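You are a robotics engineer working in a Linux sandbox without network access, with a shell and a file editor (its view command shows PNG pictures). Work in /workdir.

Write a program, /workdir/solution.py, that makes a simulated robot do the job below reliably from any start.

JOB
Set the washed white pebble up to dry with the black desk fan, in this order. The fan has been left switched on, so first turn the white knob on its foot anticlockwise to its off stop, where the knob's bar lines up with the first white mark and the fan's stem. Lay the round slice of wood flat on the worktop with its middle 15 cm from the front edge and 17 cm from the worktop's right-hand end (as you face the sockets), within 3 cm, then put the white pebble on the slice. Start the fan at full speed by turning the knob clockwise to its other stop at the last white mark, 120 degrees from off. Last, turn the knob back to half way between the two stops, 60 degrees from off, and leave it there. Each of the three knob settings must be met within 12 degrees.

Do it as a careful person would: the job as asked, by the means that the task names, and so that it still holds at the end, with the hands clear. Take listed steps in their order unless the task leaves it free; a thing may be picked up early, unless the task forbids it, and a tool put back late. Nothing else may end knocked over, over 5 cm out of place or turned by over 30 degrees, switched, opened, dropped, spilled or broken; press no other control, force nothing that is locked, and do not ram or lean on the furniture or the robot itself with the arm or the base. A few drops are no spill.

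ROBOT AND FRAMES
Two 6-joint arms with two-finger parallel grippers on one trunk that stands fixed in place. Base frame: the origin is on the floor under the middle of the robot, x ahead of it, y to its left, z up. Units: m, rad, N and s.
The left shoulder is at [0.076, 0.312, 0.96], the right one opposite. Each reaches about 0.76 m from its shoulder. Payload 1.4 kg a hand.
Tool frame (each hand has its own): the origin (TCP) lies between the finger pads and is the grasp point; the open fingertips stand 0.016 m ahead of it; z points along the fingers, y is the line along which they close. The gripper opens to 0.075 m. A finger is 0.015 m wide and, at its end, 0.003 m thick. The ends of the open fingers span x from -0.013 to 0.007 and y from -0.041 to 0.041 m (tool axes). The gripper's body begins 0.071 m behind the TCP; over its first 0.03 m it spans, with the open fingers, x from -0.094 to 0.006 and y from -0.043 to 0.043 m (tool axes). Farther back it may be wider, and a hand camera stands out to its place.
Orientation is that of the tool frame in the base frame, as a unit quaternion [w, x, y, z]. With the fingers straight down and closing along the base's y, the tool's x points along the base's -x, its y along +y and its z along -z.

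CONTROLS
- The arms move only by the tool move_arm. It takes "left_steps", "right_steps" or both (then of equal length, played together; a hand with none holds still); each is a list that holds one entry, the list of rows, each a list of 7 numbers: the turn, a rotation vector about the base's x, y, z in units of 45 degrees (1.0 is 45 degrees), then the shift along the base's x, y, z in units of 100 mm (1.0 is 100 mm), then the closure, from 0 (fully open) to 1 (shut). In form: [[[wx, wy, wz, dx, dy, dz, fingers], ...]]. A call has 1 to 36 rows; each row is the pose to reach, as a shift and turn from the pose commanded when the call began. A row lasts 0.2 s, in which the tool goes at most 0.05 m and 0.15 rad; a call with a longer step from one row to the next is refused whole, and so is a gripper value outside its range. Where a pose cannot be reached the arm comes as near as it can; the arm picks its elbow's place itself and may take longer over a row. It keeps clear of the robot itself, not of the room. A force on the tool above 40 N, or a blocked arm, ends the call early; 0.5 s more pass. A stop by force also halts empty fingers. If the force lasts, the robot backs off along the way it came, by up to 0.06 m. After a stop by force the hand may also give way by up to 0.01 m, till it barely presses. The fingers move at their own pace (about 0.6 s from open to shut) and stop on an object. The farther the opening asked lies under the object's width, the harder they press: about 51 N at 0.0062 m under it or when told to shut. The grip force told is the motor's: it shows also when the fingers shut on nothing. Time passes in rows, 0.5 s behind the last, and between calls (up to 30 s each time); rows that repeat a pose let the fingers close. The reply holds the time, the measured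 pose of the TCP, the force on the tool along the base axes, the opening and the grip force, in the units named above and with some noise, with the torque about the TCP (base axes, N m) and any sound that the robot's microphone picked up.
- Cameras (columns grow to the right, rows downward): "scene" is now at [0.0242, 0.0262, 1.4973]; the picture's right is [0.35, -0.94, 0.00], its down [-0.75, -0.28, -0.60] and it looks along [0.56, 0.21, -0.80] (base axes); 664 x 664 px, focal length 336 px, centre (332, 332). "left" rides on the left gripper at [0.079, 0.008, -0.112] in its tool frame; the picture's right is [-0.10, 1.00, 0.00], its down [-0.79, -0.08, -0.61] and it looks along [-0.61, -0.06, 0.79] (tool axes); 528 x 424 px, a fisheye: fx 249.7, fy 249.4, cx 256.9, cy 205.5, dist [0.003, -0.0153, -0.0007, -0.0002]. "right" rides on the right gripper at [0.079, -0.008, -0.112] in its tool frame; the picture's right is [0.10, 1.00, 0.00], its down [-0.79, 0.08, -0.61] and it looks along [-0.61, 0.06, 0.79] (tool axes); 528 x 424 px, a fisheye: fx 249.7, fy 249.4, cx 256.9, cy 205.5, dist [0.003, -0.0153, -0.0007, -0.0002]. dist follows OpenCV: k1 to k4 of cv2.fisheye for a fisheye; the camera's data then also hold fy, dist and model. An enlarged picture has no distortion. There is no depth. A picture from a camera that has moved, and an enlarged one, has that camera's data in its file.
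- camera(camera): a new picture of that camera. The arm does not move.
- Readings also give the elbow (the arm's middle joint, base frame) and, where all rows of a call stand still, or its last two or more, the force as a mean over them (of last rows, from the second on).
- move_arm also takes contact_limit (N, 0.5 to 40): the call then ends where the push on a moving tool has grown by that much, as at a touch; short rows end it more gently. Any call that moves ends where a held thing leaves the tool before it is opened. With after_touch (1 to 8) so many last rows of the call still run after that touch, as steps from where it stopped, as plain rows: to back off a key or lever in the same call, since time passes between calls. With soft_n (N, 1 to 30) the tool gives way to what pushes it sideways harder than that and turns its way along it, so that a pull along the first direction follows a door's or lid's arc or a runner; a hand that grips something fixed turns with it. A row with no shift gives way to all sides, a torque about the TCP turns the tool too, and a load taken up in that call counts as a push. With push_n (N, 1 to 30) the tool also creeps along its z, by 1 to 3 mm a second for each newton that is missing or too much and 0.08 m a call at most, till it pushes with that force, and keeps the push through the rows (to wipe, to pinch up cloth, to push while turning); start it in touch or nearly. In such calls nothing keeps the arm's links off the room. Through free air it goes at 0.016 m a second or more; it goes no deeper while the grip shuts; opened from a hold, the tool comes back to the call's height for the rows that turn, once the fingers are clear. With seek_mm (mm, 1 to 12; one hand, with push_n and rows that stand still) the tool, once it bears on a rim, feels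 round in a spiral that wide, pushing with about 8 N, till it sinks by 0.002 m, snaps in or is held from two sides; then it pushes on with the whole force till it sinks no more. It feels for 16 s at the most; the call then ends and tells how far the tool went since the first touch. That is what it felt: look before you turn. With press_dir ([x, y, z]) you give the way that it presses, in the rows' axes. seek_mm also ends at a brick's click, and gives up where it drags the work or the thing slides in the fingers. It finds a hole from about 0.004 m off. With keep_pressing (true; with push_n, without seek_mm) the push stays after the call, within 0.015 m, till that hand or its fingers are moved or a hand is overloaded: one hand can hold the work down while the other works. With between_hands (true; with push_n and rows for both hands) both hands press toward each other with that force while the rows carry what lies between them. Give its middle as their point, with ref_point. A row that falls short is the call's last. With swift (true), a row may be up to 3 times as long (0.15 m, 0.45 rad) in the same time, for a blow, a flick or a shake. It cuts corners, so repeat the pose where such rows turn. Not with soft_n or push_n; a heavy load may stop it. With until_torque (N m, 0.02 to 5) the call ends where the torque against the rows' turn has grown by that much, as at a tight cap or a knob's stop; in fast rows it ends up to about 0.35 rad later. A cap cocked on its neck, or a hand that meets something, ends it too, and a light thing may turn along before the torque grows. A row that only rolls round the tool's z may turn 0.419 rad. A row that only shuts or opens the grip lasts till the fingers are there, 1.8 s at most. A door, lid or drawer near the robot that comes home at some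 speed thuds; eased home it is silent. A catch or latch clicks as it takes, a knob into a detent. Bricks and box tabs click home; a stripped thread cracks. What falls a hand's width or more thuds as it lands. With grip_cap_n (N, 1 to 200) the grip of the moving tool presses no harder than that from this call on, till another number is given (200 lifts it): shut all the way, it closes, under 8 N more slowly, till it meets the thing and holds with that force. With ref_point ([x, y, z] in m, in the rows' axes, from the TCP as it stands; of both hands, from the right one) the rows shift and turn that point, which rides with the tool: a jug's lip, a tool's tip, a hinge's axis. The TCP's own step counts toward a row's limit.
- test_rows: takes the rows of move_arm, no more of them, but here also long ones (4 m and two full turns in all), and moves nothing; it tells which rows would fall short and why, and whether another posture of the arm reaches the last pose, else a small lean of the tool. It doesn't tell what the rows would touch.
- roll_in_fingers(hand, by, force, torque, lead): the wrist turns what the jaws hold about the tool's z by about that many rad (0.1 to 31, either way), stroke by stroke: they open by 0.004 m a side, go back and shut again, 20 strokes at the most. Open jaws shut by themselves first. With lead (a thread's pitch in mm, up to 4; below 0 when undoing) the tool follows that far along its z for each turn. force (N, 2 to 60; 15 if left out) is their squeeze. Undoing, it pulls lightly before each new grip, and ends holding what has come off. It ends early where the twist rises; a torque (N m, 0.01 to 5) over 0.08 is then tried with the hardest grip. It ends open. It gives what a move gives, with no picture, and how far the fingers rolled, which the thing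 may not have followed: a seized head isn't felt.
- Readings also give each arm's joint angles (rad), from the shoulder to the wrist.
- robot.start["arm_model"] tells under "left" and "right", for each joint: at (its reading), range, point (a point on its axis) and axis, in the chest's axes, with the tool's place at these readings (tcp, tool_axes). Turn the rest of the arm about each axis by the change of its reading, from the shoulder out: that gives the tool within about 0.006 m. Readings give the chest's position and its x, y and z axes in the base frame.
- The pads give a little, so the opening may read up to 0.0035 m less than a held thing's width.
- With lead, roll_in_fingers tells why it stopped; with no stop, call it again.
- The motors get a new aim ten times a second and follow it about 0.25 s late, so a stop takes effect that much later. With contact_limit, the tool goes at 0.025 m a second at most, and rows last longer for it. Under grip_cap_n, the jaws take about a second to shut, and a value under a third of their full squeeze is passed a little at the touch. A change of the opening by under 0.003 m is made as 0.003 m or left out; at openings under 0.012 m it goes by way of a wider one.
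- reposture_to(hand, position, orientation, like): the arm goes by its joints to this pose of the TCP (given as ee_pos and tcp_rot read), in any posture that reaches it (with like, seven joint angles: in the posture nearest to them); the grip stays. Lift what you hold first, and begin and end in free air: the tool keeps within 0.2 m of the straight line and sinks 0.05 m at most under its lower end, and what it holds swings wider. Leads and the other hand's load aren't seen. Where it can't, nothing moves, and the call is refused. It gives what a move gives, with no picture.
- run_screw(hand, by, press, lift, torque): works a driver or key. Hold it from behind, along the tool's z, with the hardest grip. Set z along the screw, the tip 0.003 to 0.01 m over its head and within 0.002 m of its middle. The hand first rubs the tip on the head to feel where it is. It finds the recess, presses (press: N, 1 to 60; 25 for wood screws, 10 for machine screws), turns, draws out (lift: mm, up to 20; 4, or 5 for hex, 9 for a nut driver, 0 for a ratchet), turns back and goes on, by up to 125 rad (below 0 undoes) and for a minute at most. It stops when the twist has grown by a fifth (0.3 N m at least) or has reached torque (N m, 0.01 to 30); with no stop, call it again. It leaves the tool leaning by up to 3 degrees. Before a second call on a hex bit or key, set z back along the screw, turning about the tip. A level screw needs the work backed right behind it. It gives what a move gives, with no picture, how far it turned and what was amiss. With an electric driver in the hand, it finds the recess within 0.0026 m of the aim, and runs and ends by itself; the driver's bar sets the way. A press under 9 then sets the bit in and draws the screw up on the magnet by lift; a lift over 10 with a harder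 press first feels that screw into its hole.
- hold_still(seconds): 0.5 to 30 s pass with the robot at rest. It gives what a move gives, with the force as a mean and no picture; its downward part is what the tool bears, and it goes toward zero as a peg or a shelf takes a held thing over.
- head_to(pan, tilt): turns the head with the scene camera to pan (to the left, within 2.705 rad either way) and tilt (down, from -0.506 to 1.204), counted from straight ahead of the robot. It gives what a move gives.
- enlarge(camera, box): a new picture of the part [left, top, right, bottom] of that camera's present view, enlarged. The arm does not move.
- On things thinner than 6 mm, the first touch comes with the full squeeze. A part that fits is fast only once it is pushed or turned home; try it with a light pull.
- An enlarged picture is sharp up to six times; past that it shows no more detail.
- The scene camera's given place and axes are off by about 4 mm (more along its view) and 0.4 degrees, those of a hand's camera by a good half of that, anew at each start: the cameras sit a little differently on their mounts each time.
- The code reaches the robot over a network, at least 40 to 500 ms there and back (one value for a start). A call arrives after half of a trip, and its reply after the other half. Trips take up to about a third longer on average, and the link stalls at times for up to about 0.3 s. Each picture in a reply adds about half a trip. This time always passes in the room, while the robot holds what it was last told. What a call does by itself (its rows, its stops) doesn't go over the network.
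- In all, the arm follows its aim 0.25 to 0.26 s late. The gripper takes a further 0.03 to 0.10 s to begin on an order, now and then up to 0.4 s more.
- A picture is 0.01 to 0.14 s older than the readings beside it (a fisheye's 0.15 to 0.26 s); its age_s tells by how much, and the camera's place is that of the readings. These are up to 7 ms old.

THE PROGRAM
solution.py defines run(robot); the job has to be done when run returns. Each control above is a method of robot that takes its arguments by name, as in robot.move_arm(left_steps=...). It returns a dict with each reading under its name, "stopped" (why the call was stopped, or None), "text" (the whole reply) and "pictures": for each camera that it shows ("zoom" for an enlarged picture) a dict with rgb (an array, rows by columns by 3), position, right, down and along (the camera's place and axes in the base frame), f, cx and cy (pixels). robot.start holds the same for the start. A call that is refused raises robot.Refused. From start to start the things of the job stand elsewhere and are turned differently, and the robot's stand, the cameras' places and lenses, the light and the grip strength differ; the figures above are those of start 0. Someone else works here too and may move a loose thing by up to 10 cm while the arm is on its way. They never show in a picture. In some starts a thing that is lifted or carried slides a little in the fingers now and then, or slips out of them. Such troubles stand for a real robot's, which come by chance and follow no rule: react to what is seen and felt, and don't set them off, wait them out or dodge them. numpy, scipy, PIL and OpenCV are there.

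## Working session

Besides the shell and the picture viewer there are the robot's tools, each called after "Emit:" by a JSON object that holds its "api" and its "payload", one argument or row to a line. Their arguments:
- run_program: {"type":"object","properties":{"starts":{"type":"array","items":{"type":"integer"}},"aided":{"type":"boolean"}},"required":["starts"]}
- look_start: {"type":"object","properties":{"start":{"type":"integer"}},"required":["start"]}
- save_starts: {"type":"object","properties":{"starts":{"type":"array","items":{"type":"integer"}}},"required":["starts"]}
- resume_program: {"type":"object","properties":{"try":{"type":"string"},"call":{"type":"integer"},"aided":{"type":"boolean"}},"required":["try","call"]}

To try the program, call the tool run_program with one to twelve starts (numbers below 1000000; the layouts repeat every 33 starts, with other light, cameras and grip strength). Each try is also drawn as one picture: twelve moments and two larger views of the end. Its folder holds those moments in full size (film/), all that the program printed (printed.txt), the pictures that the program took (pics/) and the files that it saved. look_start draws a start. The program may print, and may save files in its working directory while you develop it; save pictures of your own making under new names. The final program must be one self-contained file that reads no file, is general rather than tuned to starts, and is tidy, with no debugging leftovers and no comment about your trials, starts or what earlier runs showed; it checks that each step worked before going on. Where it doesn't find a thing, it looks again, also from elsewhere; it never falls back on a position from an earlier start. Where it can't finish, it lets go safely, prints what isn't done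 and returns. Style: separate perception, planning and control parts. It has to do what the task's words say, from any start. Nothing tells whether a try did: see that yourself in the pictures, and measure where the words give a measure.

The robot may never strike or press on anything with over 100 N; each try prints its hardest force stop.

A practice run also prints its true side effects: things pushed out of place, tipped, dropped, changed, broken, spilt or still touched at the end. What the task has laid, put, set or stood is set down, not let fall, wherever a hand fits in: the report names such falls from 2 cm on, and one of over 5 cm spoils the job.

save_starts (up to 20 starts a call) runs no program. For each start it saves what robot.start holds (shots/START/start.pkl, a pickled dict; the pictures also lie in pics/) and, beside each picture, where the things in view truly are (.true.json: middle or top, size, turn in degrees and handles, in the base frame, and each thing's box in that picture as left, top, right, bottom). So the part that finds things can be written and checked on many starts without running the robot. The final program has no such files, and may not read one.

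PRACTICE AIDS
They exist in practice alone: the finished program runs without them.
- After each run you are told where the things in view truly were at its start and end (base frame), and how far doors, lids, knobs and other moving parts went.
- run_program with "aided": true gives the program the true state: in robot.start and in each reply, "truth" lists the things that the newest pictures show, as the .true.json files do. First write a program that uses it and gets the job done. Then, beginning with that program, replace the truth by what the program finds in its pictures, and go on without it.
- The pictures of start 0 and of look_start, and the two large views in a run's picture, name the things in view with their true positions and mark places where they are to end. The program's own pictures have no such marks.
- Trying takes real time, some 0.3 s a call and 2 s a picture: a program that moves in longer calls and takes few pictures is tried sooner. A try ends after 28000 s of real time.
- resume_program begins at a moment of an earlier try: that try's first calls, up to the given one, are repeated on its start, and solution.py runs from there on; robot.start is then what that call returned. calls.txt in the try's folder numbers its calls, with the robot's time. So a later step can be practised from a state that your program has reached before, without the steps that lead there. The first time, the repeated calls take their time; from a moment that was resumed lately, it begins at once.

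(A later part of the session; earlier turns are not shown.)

View /workdir/view/a.png

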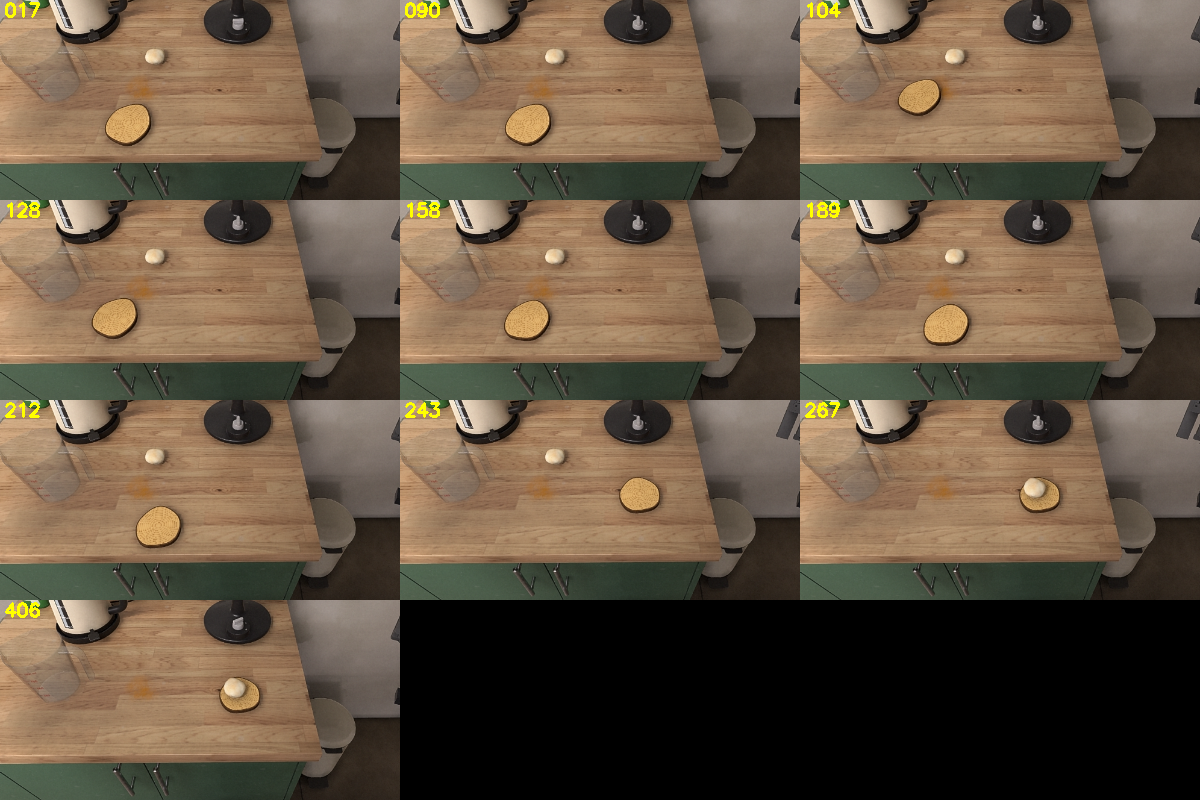

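View /workdir/view/b.png

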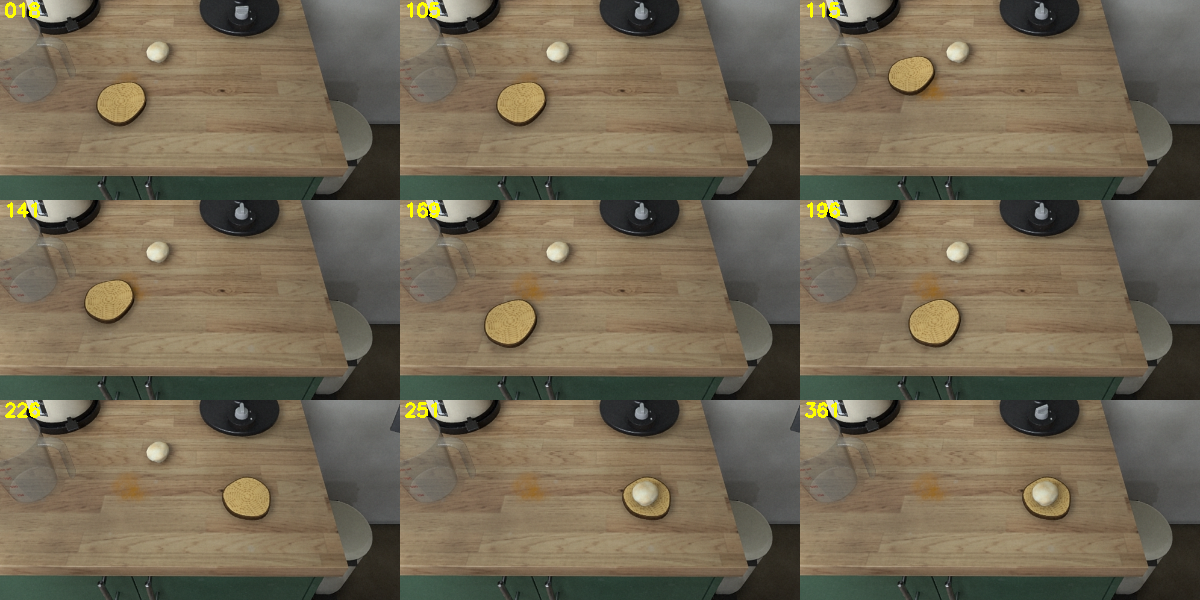

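View /workdir/view/c.png

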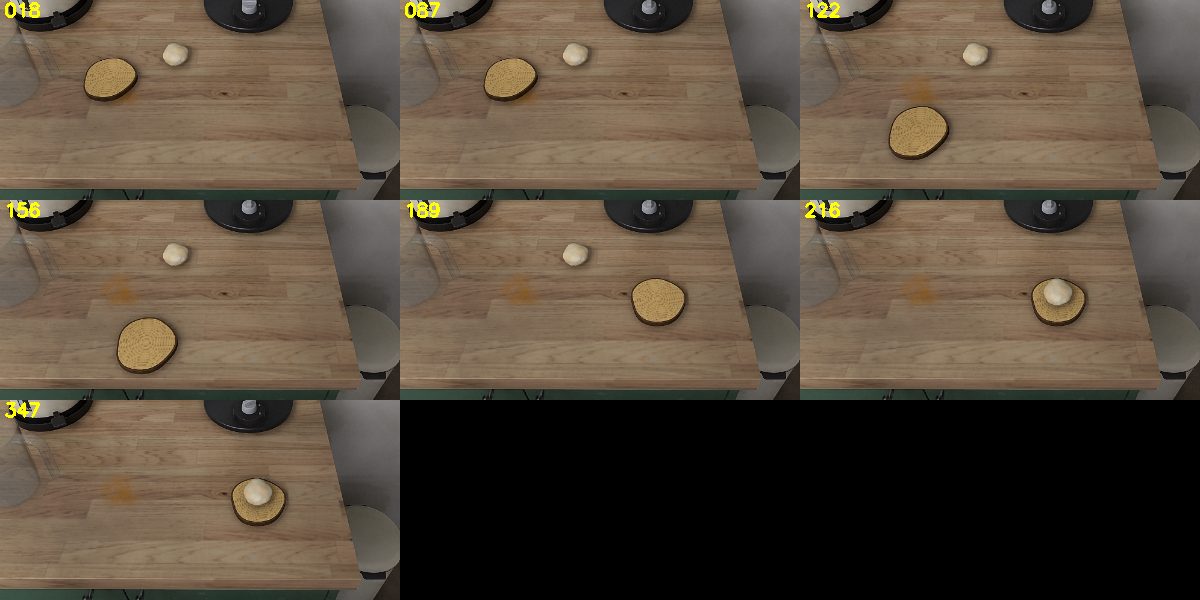

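Emit:
{"api": "run_program", "payload": {
  "starts": [990,992,993,995,996,998,999,1001,1002,1004,1005]
}}

```text
start 990: the program ran to its end; ended at 421 s after 285 calls; force stops 0; side effects: none; picture: runs/039_start990/film.png
truly, at the start (base frame, m): desk fan speed dial middle [0.663, 0.02, 0.957], turned to 85.0 degrees (shut 0.0, open 120.0); wood plaque middle [0.418, 0.189, 0.916], turned 130.0 degrees; spot before the fan top [0.448, 0.02, 0.91], turned 0.0 degrees; white quartz pebble middle [0.564, 0.219, 0.926], turned 96.0 degrees; measuring jug middle [0.478, 0.46, 0.982], turned -90.0 degrees; kettle switch middle [0.621, 0.423, 0.948], turned to 0.0 degrees (shut 0.0, open 14.0)
truly, at the end (base frame, m): desk fan speed dial middle [0.663, 0.02, 0.957], turned to 60.0 degrees (shut 0.0, open 120.0); wood plaque middle [0.447, 0.023, 0.916], turned 113.0 degrees; spot before the fan top [0.448, 0.02, 0.91], turned 0.0 degrees; white quartz pebble middle [0.45, 0.028, 0.938], turned 69.0 degrees; measuring jug middle [0.478, 0.46, 0.982], turned -90.0 degrees; kettle switch middle [0.621, 0.423, 0.948], turned to 0.0 degrees (shut 0.0, open 14.0)
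truly, parts that move: desk fan speed dial turns from 0 (shut) to 120 (open) degrees: 85 at the start, -0 to 120 on the way, 60 at the end; kettle switch turns from 0 (shut) to 14 (open) degrees: 0 at the start, 0 to 0 on the way, 0 at the end; desk fan vanes turns from 0 (shut) to 180 (open) degrees: 55.8 at the start, 55.8 to 304490 on the way, 304490 at the end; fan socket switch turns from -7 (shut) to 7 (open) degrees: 7 at the start, 7 to 7 on the way, 7 at the end; kettle socket switch turns from -7 (shut) to 7 (open) degrees: 7 at the start, 7 to 7 on the way, 7 at the end; kettle lid turns from 0 (shut) to 82 (open) degrees: -0 at the start, -0 to -0 on the way, -0 at the end; right cupboard door turns from 0 (shut) to 94 (open) degrees: 0 at the start, 0 to 0 on the way, 0 at the end
Done: the pebble lies on the slice before the fan, which runs at half speed.

start 992: the program ran to its end; ended at 522 s after 334 calls; force stops 0; side effects: none; picture: runs/039_start992/film.png
truly, at the start (base frame, m): desk fan speed dial middle [0.713, -0.13, 0.957], turned to 85.0 degrees (shut 0.0, open 120.0); wood plaque middle [0.495, 0.098, 0.916], turned 77.0 degrees; spot before the fan top [0.498, -0.13, 0.91], turned 0.0 degrees; white quartz pebble middle [0.604, 0.095, 0.926], turned -90.0 degrees; measuring jug middle [0.528, 0.31, 0.982], turned -90.0 degrees; kettle switch middle [0.671, 0.273, 0.948], turned to 0.0 degrees (shut 0.0, open 14.0); left cupboard door middle [0.397, 0.311, 0.51], turned to 0.0 degrees (shut 0.0, open 94.0); right cupboard door middle [0.397, -0.082, 0.51], turned to 0.0 degrees (shut 0.0, open 94.0)
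truly, at the end (base frame, m): desk fan speed dial middle [0.713, -0.13, 0.957], turned to 60.1 degrees (shut 0.0, open 120.0); wood plaque middle [0.49, -0.139, 0.916], turned 75.0 degrees; spot before the fan top [0.498, -0.13, 0.91], turned 0.0 degrees; white quartz pebble middle [0.485, -0.142, 0.938], turned -122.0 degrees; measuring jug middle [0.528, 0.31, 0.982], turned -90.0 degrees; desk fan vanes middle [0.741, -0.13, 1.175], turned to 258734.5 degrees (shut 0.0, open 180.0); desk fan middle [0.783, -0.13, 1.109], turned -90.0 degrees
truly, parts that move: desk fan speed dial turns from 0 (shut) to 120 (open) degrees: 85 at the start, -0 to 120 on the way, 60.1 at the end; kettle switch turns from 0 (shut) to 14 (open) degrees: 0 at the start, 0 to 0 on the way, 0 at the end; left cupboard door turns from 0 (shut) to 94 (open) degrees: 0 at the start, 0 to 0 on the way, 0 at the end; right cupboard door turns from 0 (shut) to 94 (open) degrees: 0 at the start, 0 to 0 on the way, 0 at the end; desk fan vanes turns from 0 (shut) to 180 (open) degrees: 55.8 at the start, 55.8 to 258734 on the way, 258734 at the end; fan socket switch turns from -7 (shut) to 7 (open) degrees: 7 at the start, 7 to 7 on the way, 7 at the end; kettle socket switch turns from -7 (shut) to 7 (open) degrees: 7 at the start, 7 to 7 on the way, 7 at the end; kettle lid turns from 0 (shut) to 82 (open) degrees: -0 at the start, -0 to -0 on the way, -0 at the end
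Done: the pebble lies on the slice before the fan, which runs at half speed.

start 993: the program ran to its end; ended at 378 s after 233 calls; force stops 0; side effects: none; picture: runs/039_start993/film.png
truly, at the start (base frame, m): desk fan speed dial middle [0.663, -0.18, 0.957], turned to 85.0 degrees (shut 0.0, open 120.0); wood plaque middle [0.401, 0.078, 0.916], turned 48.0 degrees; spot before the fan top [0.448, -0.18, 0.91], turned 0.0 degrees; white quartz pebble middle [0.553, 0.017, 0.926], turned -123.0 degrees; measuring jug middle [0.478, 0.26, 0.982], turned -90.0 degrees; desk fan middle [0.733, -0.18, 1.109], turned -90.0 degrees
truly, at the end (base frame, m): desk fan speed dial middle [0.663, -0.18, 0.957], turned to 59.9 degrees (shut 0.0, open 120.0); wood plaque middle [0.445, -0.177, 0.916], turned 47.0 degrees; spot before the fan top [0.448, -0.18, 0.91], turned 0.0 degrees; white quartz pebble middle [0.447, -0.173, 0.938], turned -137.0 degrees; measuring jug middle [0.478, 0.26, 0.982], turned -90.0 degrees; desk fan vanes middle [0.691, -0.18, 1.175], turned to 370136.2 degrees (shut 0.0, open 180.0); desk fan middle [0.733, -0.18, 1.109], turned -90.0 degrees; kettle switch middle [0.621, 0.223, 0.948], turned to 0.0 degrees (shut 0.0, open 14.0)
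truly, parts that move: desk fan speed dial turns from 0 (shut) to 120 (open) degrees: 85 at the start, -0 to 120 on the way, 59.9 at the end; kettle switch turns from 0 (shut) to 14 (open) degrees: 0 at the start, 0 to 0 on the way, 0 at the end; desk fan vanes turns from 0 (shut) to 180 (open) degrees: 55.8 at the start, 55.8 to 370136 on the way, 370136 at the end; fan socket switch turns from -7 (shut) to 7 (open) degrees: 7 at the start, 7 to 7 on the way, 7 at the end; kettle socket switch turns from -7 (shut) to 7 (open) degrees: 7 at the start, 7 to 7 on the way, 7 at the end; kettle lid turns from 0 (shut) to 82 (open) degrees: -0 at the start, -0 to -0 on the way, -0 at the end; left cupboard door turns from 0 (shut) to 94 (open) degrees: 0 at the start, 0 to 0 on the way, 0 at the end; right cupboard door turns from 0 (shut) to 94 (open) degrees: 0 at the start, 0 to 0 on the way, 0 at the end
Done: the pebble lies on the slice before the fan, which runs at half speed.

start 995: the program ran to its end; ended at 447 s after 264 calls; force stops 0; side effects: none; picture: runs/039_start995/film.png
truly, at the start (base frame, m): desk fan speed dial middle [0.663, -0.03, 0.957], turned to 85.0 degrees (shut 0.0, open 120.0); wood plaque middle [0.41, 0.231, 0.916], turned -77.0 degrees; spot before the fan top [0.448, -0.03, 0.91], turned 0.0 degrees; white quartz pebble middle [0.534, 0.178, 0.926], turned -133.0 degrees; measuring jug middle [0.478, 0.41, 0.982], turned -90.0 degrees; kettle switch middle [0.621, 0.373, 0.948], turned to 0.0 degrees (shut 0.0, open 14.0); desk fan middle [0.733, -0.03, 1.109], turned -90.0 degrees
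truly, at the end (base frame, m): desk fan speed dial middle [0.663, -0.03, 0.957], turned to 60.0 degrees (shut 0.0, open 120.0); wood plaque middle [0.439, -0.027, 0.916], turned -61.0 degrees; spot before the fan top [0.448, -0.03, 0.91], turned 0.0 degrees; white quartz pebble middle [0.441, -0.021, 0.938], turned -160.0 degrees; measuring jug middle [0.478, 0.41, 0.982], turned -90.0 degrees; kettle switch middle [0.621, 0.373, 0.948], turned to 0.0 degrees (shut 0.0, open 14.0); desk fan vanes middle [0.691, -0.03, 1.175], turned to 353013.3 degrees (shut 0.0, open 180.0); desk fan middle [0.733, -0.03, 1.109], turned -90.0 degrees
truly, parts that move: desk fan speed dial turns from 0 (shut) to 120 (open) degrees: 85 at the start, -0 to 120 on the way, 60 at the end; kettle switch turns from 0 (shut) to 14 (open) degrees: 0 at the start, 0 to 0 on the way, 0 at the end; desk fan vanes turns from 0 (shut) to 180 (open) degrees: 55.8 at the start, 55.8 to 353013 on the way, 353013 at the end; fan socket switch turns from -7 (shut) to 7 (open) degrees: 7 at the start, 7 to 7 on the way, 7 at the end; kettle socket switch turns from -7 (shut) to 7 (open) degrees: 7 at the start, 7 to 7 on the way, 7 at the end; kettle lid turns from 0 (shut) to 82 (open) degrees: -0 at the start, -0 to -0 on the way, -0 at the end; left cupboard door turns from 0 (shut) to 94 (open) degrees: 0 at the start, 0 to 0 on the way, 0 at the end; right cupboard door turns from 0 (shut) to 94 (open) degrees: 0 at the start, 0 to 0 on the way, 0 at the end
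Done: the pebble lies on the slice before the fan, which runs at half speed.

start 996: the program ran to its end; ended at 414 s after 246 calls; force stops 0; side effects: none; picture: runs/039_start996/film.png
truly, at the start (base frame, m): desk fan speed dial middle [0.713, -0.13, 0.957], turned to 85.0 degrees (shut 0.0, open 120.0); wood plaque middle [0.517, 0.036, 0.916], turned -103.0 degrees; spot before the fan top [0.498, -0.13, 0.91], turned 0.0 degrees; white quartz pebble middle [0.624, 0.083, 0.926], turned -77.0 degrees; measuring jug middle [0.528, 0.31, 0.982], turned -90.0 degrees; kettle switch middle [0.671, 0.273, 0.948], turned to 0.0 degrees (shut 0.0, open 14.0); left cupboard door middle [0.397, 0.311, 0.51], turned to 0.0 degrees (shut 0.0, open 94.0); right cupboard door middle [0.397, -0.082, 0.51], turned to 0.0 degrees (shut 0.0, open 94.0)
truly, at the end (base frame, m): desk fan speed dial middle [0.713, -0.13, 0.957], turned to 60.0 degrees (shut 0.0, open 120.0); wood plaque middle [0.493, -0.133, 0.916], turned -107.0 degrees; spot before the fan top [0.498, -0.13, 0.91], turned 0.0 degrees; white quartz pebble middle [0.492, -0.135, 0.938], turned -100.0 degrees; measuring jug middle [0.528, 0.31, 0.982], turned -90.0 degrees; desk fan vanes middle [0.741, -0.13, 1.175], turned to 324567.2 degrees (shut 0.0, open 180.0); desk fan middle [0.783, -0.13, 1.109], turned -90.0 degrees
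truly, parts that move: desk fan speed dial turns from 0 (shut) to 120 (open) degrees: 85 at the start, -0 to 120 on the way, 60 at the end; kettle switch turns from 0 (shut) to 14 (open) degrees: 0 at the start, 0 to 0 on the way, 0 at the end; left cupboard door turns from 0 (shut) to 94 (open) degrees: 0 at the start, 0 to 0 on the way, 0 at the end; right cupboard door turns from 0 (shut) to 94 (open) degrees: 0 at the start, 0 to 0 on the way, 0 at the end; desk fan vanes turns from 0 (shut) to 180 (open) degrees: 55.8 at the start, 55.8 to 324567 on the way, 324567 at the end; fan socket switch turns from -7 (shut) to 7 (open) degrees: 7 at the start, 7 to 7 on the way, 7 at the end; kettle socket switch turns from -7 (shut) to 7 (open) degrees: 7 at the start, 7 to 7 on the way, 7 at the end; kettle lid turns from 0 (shut) to 82 (open) degrees: -0 at the start, -0 to -0 on the way, -0 at the end
Done: the pebble lies on the slice before the fan, which runs at half speed.

start 998: the program ran to its end; ended at 329 s after 225 calls; force stops 0; side effects: none; picture: runs/039_start998/film.png
truly, at the start (base frame, m): desk fan speed dial middle [0.713, -0.13, 0.957], turned to 85.0 degrees (shut 0.0, open 120.0); wood plaque middle [0.437, 0.042, 0.916], turned -165.0 degrees; spot before the fan top [0.498, -0.13, 0.91], turned 0.0 degrees; white quartz pebble middle [0.585, 0.026, 0.926], turned 135.0 degrees; measuring jug middle [0.528, 0.31, 0.982], turned -90.0 degrees; kettle switch middle [0.671, 0.273, 0.948], turned to 0.0 degrees (shut 0.0, open 14.0); left cupboard door middle [0.397, 0.311, 0.51], turned to 0.0 degrees (shut 0.0, open 94.0); right cupboard door middle [0.397, -0.082, 0.51], turned to 0.0 degrees (shut 0.0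, open 94.0)
truly, at the end (base frame, m): desk fan speed dial middle [0.713, -0.13, 0.957], turned to 59.9 degrees (shut 0.0, open 120.0); wood plaque middle [0.494, -0.122, 0.916], turned -166.0 degrees; spot before the fan top [0.498, -0.13, 0.91], turned 0.0 degrees; white quartz pebble middle [0.5, -0.12, 0.938], turned 119.0 degrees; measuring jug middle [0.528, 0.31, 0.982], turned -90.0 degrees; desk fan vanes middle [0.741, -0.13, 1.175], turned to 339785.1 degrees (shut 0.0, open 180.0); desk fan middle [0.783, -0.13, 1.109], turned -90.0 degrees
truly, parts that move: desk fan speed dial turns from 0 (shut) to 120 (open) degrees: 85 at the start, -0 to 120 on the way, 59.9 at the end; kettle switch turns from 0 (shut) to 14 (open) degrees: 0 at the start, 0 to 0 on the way, 0 at the end; left cupboard door turns from 0 (shut) to 94 (open) degrees: 0 at the start, 0 to 0 on the way, 0 at the end; right cupboard door turns from 0 (shut) to 94 (open) degrees: 0 at the start, 0 to 0 on the way, 0 at the end; desk fan vanes turns from 0 (shut) to 180 (open) degrees: 55.8 at the start, 55.8 to 339785 on the way, 339785 at the end; fan socket switch turns from -7 (shut) to 7 (open) degrees: 7 at the start, 7 to 7 on the way, 7 at the end; kettle socket switch turns from -7 (shut) to 7 (open) degrees: 7 at the start, 7 to 7 on the way, 7 at the end; kettle lid turns from 0 (shut) to 82 (open) degrees: -0 at the start, -0 to -0 on the way, -0 at the end
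Done: the pebble lies on the slice before the fan, which runs at half speed.

start 999: the program ran to its end; ended at 363 s after 273 calls; force stops 0; side effects: none; picture: runs/039_start999/film.png
truly, at the start (base frame, m): desk fan speed dial middle [0.713, -0.13, 0.957], turned to 85.0 degrees (shut 0.0, open 120.0); wood plaque middle [0.488, 0.048, 0.916], turned 151.0 degrees; spot before the fan top [0.498, -0.13, 0.91], turned 0.0 degrees; white quartz pebble middle [0.62, 0.055, 0.926], turned -171.0 degrees; measuring jug middle [0.528, 0.31, 0.982], turned -90.0 degrees; kettle switch middle [0.671, 0.273, 0.948], turned to 0.0 degrees (shut 0.0, open 14.0); left cupboard door middle [0.397, 0.311, 0.51], turned to 0.0 degrees (shut 0.0, open 94.0); right cupboard door middle [0.397, -0.082, 0.51], turned to 0.0 degrees (shut 0.0, open 94.0)
truly, at the end (base frame, m): desk fan speed dial middle [0.713, -0.13, 0.957], turned to 60.0 degrees (shut 0.0, open 120.0); wood plaque middle [0.5, -0.13, 0.916], turned 174.0 degrees; spot before the fan top [0.498, -0.13, 0.91], turned 0.0 degrees; white quartz pebble middle [0.493, -0.131, 0.938], turned 168.0 degrees; measuring jug middle [0.528, 0.31, 0.982], turned -90.0 degrees; desk fan vanes middle [0.741, -0.13, 1.175], turned to 251833.2 degrees (shut 0.0, open 180.0); desk fan middle [0.783, -0.13, 1.109], turned -90.0 degrees
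truly, parts that move: desk fan speed dial turns from 0 (shut) to 120 (open) degrees: 85 at the start, -0 to 120 on the way, 60 at the end; kettle switch turns from 0 (shut) to 14 (open) degrees: 0 at the start, 0 to 0 on the way, 0 at the end; left cupboard door turns from 0 (shut) to 94 (open) degrees: 0 at the start, 0 to 0 on the way, 0 at the end; right cupboard door turns from 0 (shut) to 94 (open) degrees: 0 at the start, 0 to 0 on the way, 0 at the end; desk fan vanes turns from 0 (shut) to 180 (open) degrees: 55.8 at the start, 55.8 to 251833 on the way, 251833 at the end; fan socket switch turns from -7 (shut) to 7 (open) degrees: 7 at the start, 7 to 7 on the way, 7 at the end; kettle socket switch turns from -7 (shut) to 7 (open) degrees: 7 at the start, 7 to 7 on the way, 7 at the end; kettle lid turns from 0 (shut) to 82 (open) degrees: -0 at the start, -0 to -0 on the way, -0 at the end
Done: the pebble lies on the slice before the fan, which runs at half speed.

start 1001: the program ran to its end; ended at 317 s after 220 calls; force stops 0; side effects: none; picture: runs/039_start1001/film.png
truly, at the start (base frame, m): desk fan speed dial middle [0.713, -0.13, 0.957], turned to 85.0 degrees (shut 0.0, open 120.0); wood plaque middle [0.421, 0.013, 0.916], turned 15.0 degrees; spot before the fan top [0.498, -0.13, 0.91], turned 0.0 degrees; white quartz pebble middle [0.62, 0.075, 0.926], turned 34.0 degrees; measuring jug middle [0.528, 0.31, 0.982], turned -90.0 degrees; kettle switch middle [0.671, 0.273, 0.948], turned to 0.0 degrees (shut 0.0, open 14.0); left cupboard door middle [0.397, 0.311, 0.51], turned to 0.0 degrees (shut 0.0, open 94.0); right cupboard door middle [0.397, -0.082, 0.51], turned to 0.0 degrees (shut 0.0,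 open 94.0)
truly, at the end (base frame, m): desk fan speed dial middle [0.713, -0.13, 0.957], turned to 59.9 degrees (shut 0.0, open 120.0); wood plaque middle [0.498, -0.127, 0.916], turned 33.0 degrees; spot before the fan top [0.498, -0.13, 0.91], turned 0.0 degrees; white quartz pebble middle [0.501, -0.13, 0.938], turned 12.0 degrees; measuring jug middle [0.528, 0.31, 0.982], turned -90.0 degrees; desk fan vanes middle [0.741, -0.13, 1.175], turned to 423910.6 degrees (shut 0.0, open 180.0); desk fan middle [0.783, -0.13, 1.109], turned -90.0 degrees
truly, parts that move: desk fan speed dial turns from 0 (shut) to 120 (open) degrees: 85 at the start, -0 to 120 on the way, 59.9 at the end; kettle switch turns from 0 (shut) to 14 (open) degrees: 0 at the start, 0 to 0 on the way, 0 at the end; left cupboard door turns from 0 (shut) to 94 (open) degrees: 0 at the start, 0 to 0 on the way, 0 at the end; right cupboard door turns from 0 (shut) to 94 (open) degrees: 0 at the start, 0 to 0 on the way, 0 at the end; desk fan vanes turns from 0 (shut) to 180 (open) degrees: 55.8 at the start, 55.8 to 423911 on the way, 423911 at the end; fan socket switch turns from -7 (shut) to 7 (open) degrees: 7 at the start, 7 to 7 on the way, 7 at the end; kettle socket switch turns from -7 (shut) to 7 (open) degrees: 7 at the start, 7 to 7 on the way, 7 at the end; kettle lid turns from 0 (shut) to 82 (open) degrees: -0 at the start, -0 to -0 on the way, -0 at the end
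Done: the pebble lies on the slice before the fan, which runs at half speed.

start 1002: the program ran to its end; ended at 315 s after 217 calls; force stops 0; side effects: none; picture: runs/039_start1002/film.png
truly, at the start (base frame, m): desk fan speed dial middle [0.713, -0.13, 0.957], turned to 85.0 degrees (shut 0.0, open 120.0); wood plaque middle [0.443, -0.041, 0.916], turned 117.0 degrees; spot before the fan top [0.498, -0.13, 0.91], turned 0.0 degrees; white quartz pebble middle [0.602, 0.021, 0.926], turned 15.0 degrees; measuring jug middle [0.528, 0.31, 0.982], turned -90.0 degrees; kettle switch middle [0.671, 0.273, 0.948], turned to 0.0 degrees (shut 0.0, open 14.0); left cupboard door middle [0.397, 0.311, 0.51], turned to 0.0 degrees (shut 0.0, open 94.0); right cupboard door middle [0.397, -0.082, 0.51], turned to 0.0 degrees (shut 0.0, open 94.0)
truly, at the end (base frame, m): desk fan speed dial middle [0.713, -0.13, 0.957], turned to 59.9 degrees (shut 0.0, open 120.0); wood plaque middle [0.494, -0.133, 0.916], turned 116.0 degrees; spot before the fan top [0.498, -0.13, 0.91], turned 0.0 degrees; white quartz pebble middle [0.496, -0.13, 0.938], turned -3.0 degrees; measuring jug middle [0.528, 0.31, 0.982], turned -90.0 degrees; desk fan vanes middle [0.741, -0.13, 1.175], turned to 272145.5 degrees (shut 0.0, open 180.0); desk fan middle [0.783, -0.13, 1.109], turned -90.0 degrees
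truly, parts that move: desk fan speed dial turns from 0 (shut) to 120 (open) degrees: 85 at the start, -0 to 120 on the way, 59.9 at the end; kettle switch turns from 0 (shut) to 14 (open) degrees: 0 at the start, 0 to 0 on the way, 0 at the end; left cupboard door turns from 0 (shut) to 94 (open) degrees: 0 at the start, 0 to 0 on the way, 0 at the end; right cupboard door turns from 0 (shut) to 94 (open) degrees: 0 at the start, 0 to 0 on the way, 0 at the end; desk fan vanes turns from 0 (shut) to 180 (open) degrees: 55.8 at the start, 55.8 to 272146 on the way, 272146 at the end; fan socket switch turns from -7 (shut) to 7 (open) degrees: 7 at the start, 7 to 7 on the way, 7 at the end; kettle socket switch turns from -7 (shut) to 7 (open) degrees: 7 at the start, 7 to 7 on the way, 7 at the end; kettle lid turns from 0 (shut) to 82 (open) degrees: -0 at the start, -0 to -0 on the way, -0 at the end
Done: the pebble lies on the slice before the fan, which runs at half speed.

start 1004: the program ran to its end; ended at 342 s after 252 calls; force stops 0; side effects: none; picture: runs/039_start1004/film.png
truly, at the start (base frame, m): desk fan speed dial middle [0.663, -0.03, 0.957], turned to 85.0 degrees (shut 0.0, open 120.0); wood plaque middle [0.42, 0.133, 0.916], turned -20.0 degrees; spot before the fan top [0.448, -0.03, 0.91], turned 0.0 degrees; white quartz pebble middle [0.548, 0.131, 0.926], turned 108.0 degrees; measuring jug middle [0.478, 0.41, 0.982], turned -90.0 degrees; kettle switch middle [0.621, 0.373, 0.948], turned to 0.0 degrees (shut 0.0, open 14.0); desk fan middle [0.733, -0.03, 1.109], turned -90.0 degrees
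truly, at the end (base frame, m): desk fan speed dial middle [0.663, -0.03, 0.957], turned to 60.0 degrees (shut 0.0, open 120.0); wood plaque middle [0.442, -0.039, 0.916], turned -3.0 degrees; spot before the fan top [0.448, -0.03, 0.91], turned 0.0 degrees; white quartz pebble middle [0.44, -0.04, 0.938], turned 86.0 degrees; measuring jug middle [0.478, 0.41, 0.982], turned -90.0 degrees; kettle switch middle [0.621, 0.373, 0.948], turned to 0.0 degrees (shut 0.0, open 14.0); desk fan vanes middle [0.691, -0.03, 1.175], turned to 347058.2 degrees (shut 0.0, open 180.0); desk fan middle [0.733, -0.03, 1.109], turned -90.0 degrees
truly, parts that move: desk fan speed dial turns from 0 (shut) to 120 (open) degrees: 85 at the start, -0 to 120 on the way, 60 at the end; kettle switch turns from 0 (shut) to 14 (open) degrees: 0 at the start, 0 to 0 on the way, 0 at the end; desk fan vanes turns from 0 (shut) to 180 (open) degrees: 55.8 at the start, 55.8 to 347058 on the way, 347058 at the end; fan socket switch turns from -7 (shut) to 7 (open) degrees: 7 at the start, 7 to 7 on the way, 7 at the end; kettle socket switch turns from -7 (shut) to 7 (open) degrees: 7 at the start, 7 to 7 on the way, 7 at the end; kettle lid turns from 0 (shut) to 82 (open) degrees: -0 at the start, -0 to -0 on the way, -0 at the end; right cupboard door turns from 0 (shut) to 94 (open) degrees: 0 at the start, 0 to 0 on the way, 0 at the end
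Done: the pebble lies on the slice before the fan, which runs at half speed.

start 1005: the program ran to its end; ended at 309 s after 241 calls; force stops 0; side effects: none; picture: runs/039_start1005/film.png
truly, at the start (base frame, m): desk fan speed dial middle [0.663, -0.08, 0.957], turned to 85.0 degrees (shut 0.0, open 120.0); wood plaque middle [0.405, 0.168, 0.916], turned -160.0 degrees; spot before the fan top [0.448, -0.08, 0.91], turned 0.0 degrees; white quartz pebble middle [0.578, 0.119, 0.926], turned -96.0 degrees; measuring jug middle [0.478, 0.36, 0.982], turned -90.0 degrees; kettle switch middle [0.621, 0.323, 0.948], turned to 0.0 degrees (shut 0.0, open 14.0)
truly, at the end (base frame, m): desk fan speed dial middle [0.663, -0.08, 0.957], turned to 60.0 degrees (shut 0.0, open 120.0); wood plaque middle [0.441, -0.081, 0.916], turned -169.0 degrees; spot before the fan top [0.448, -0.08, 0.91], turned 0.0 degrees; white quartz pebble middle [0.443, -0.075, 0.938], turned -120.0 degrees; measuring jug middle [0.478, 0.36, 0.982], turned -90.0 degrees; desk fan vanes middle [0.691, -0.08, 1.175], turned to 257986.3 degrees (shut 0.0, open 180.0); kettle switch middle [0.621, 0.323, 0.948], turned to 0.0 degrees (shut 0.0, open 14.0); desk fan middle [0.733, -0.08, 1.109], turned -90.0 degrees
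truly, parts that move: desk fan speed dial turns from 0 (shut) to 120 (open) degrees: 85 at the start, -0 to 120 on the way, 60 at the end; kettle switch turns from 0 (shut) to 14 (open) degrees: 0 at the start, 0 to 0 on the way, 0 at the end; desk fan vanes turns from 0 (shut) to 180 (open) degrees: 55.8 at the start, 55.8 to 257986 on the way, 257986 at the end; fan socket switch turns from -7 (shut) to 7 (open) degrees: 7 at the start, 7 to 7 on the way, 7 at the end; kettle socket switch turns from -7 (shut) to 7 (open) degrees: 7 at the start, 7 to 7 on the way, 7 at the end; kettle lid turns from 0 (shut) to 82 (open) degrees: -0 at the start, -0 to -0 on the way, -0 at the end; left cupboard door turns from 0 (shut) to 94 (open) degrees: 0 at the start, 0 to 0 on the way, 0 at the end; right cupboard door turns from 0 (shut) to 94 (open) degrees: 0 at the start, 0 to 0 on the way, 0 at the end
Done: the pebble lies on the slice before the fan, which runs at half speed.
```

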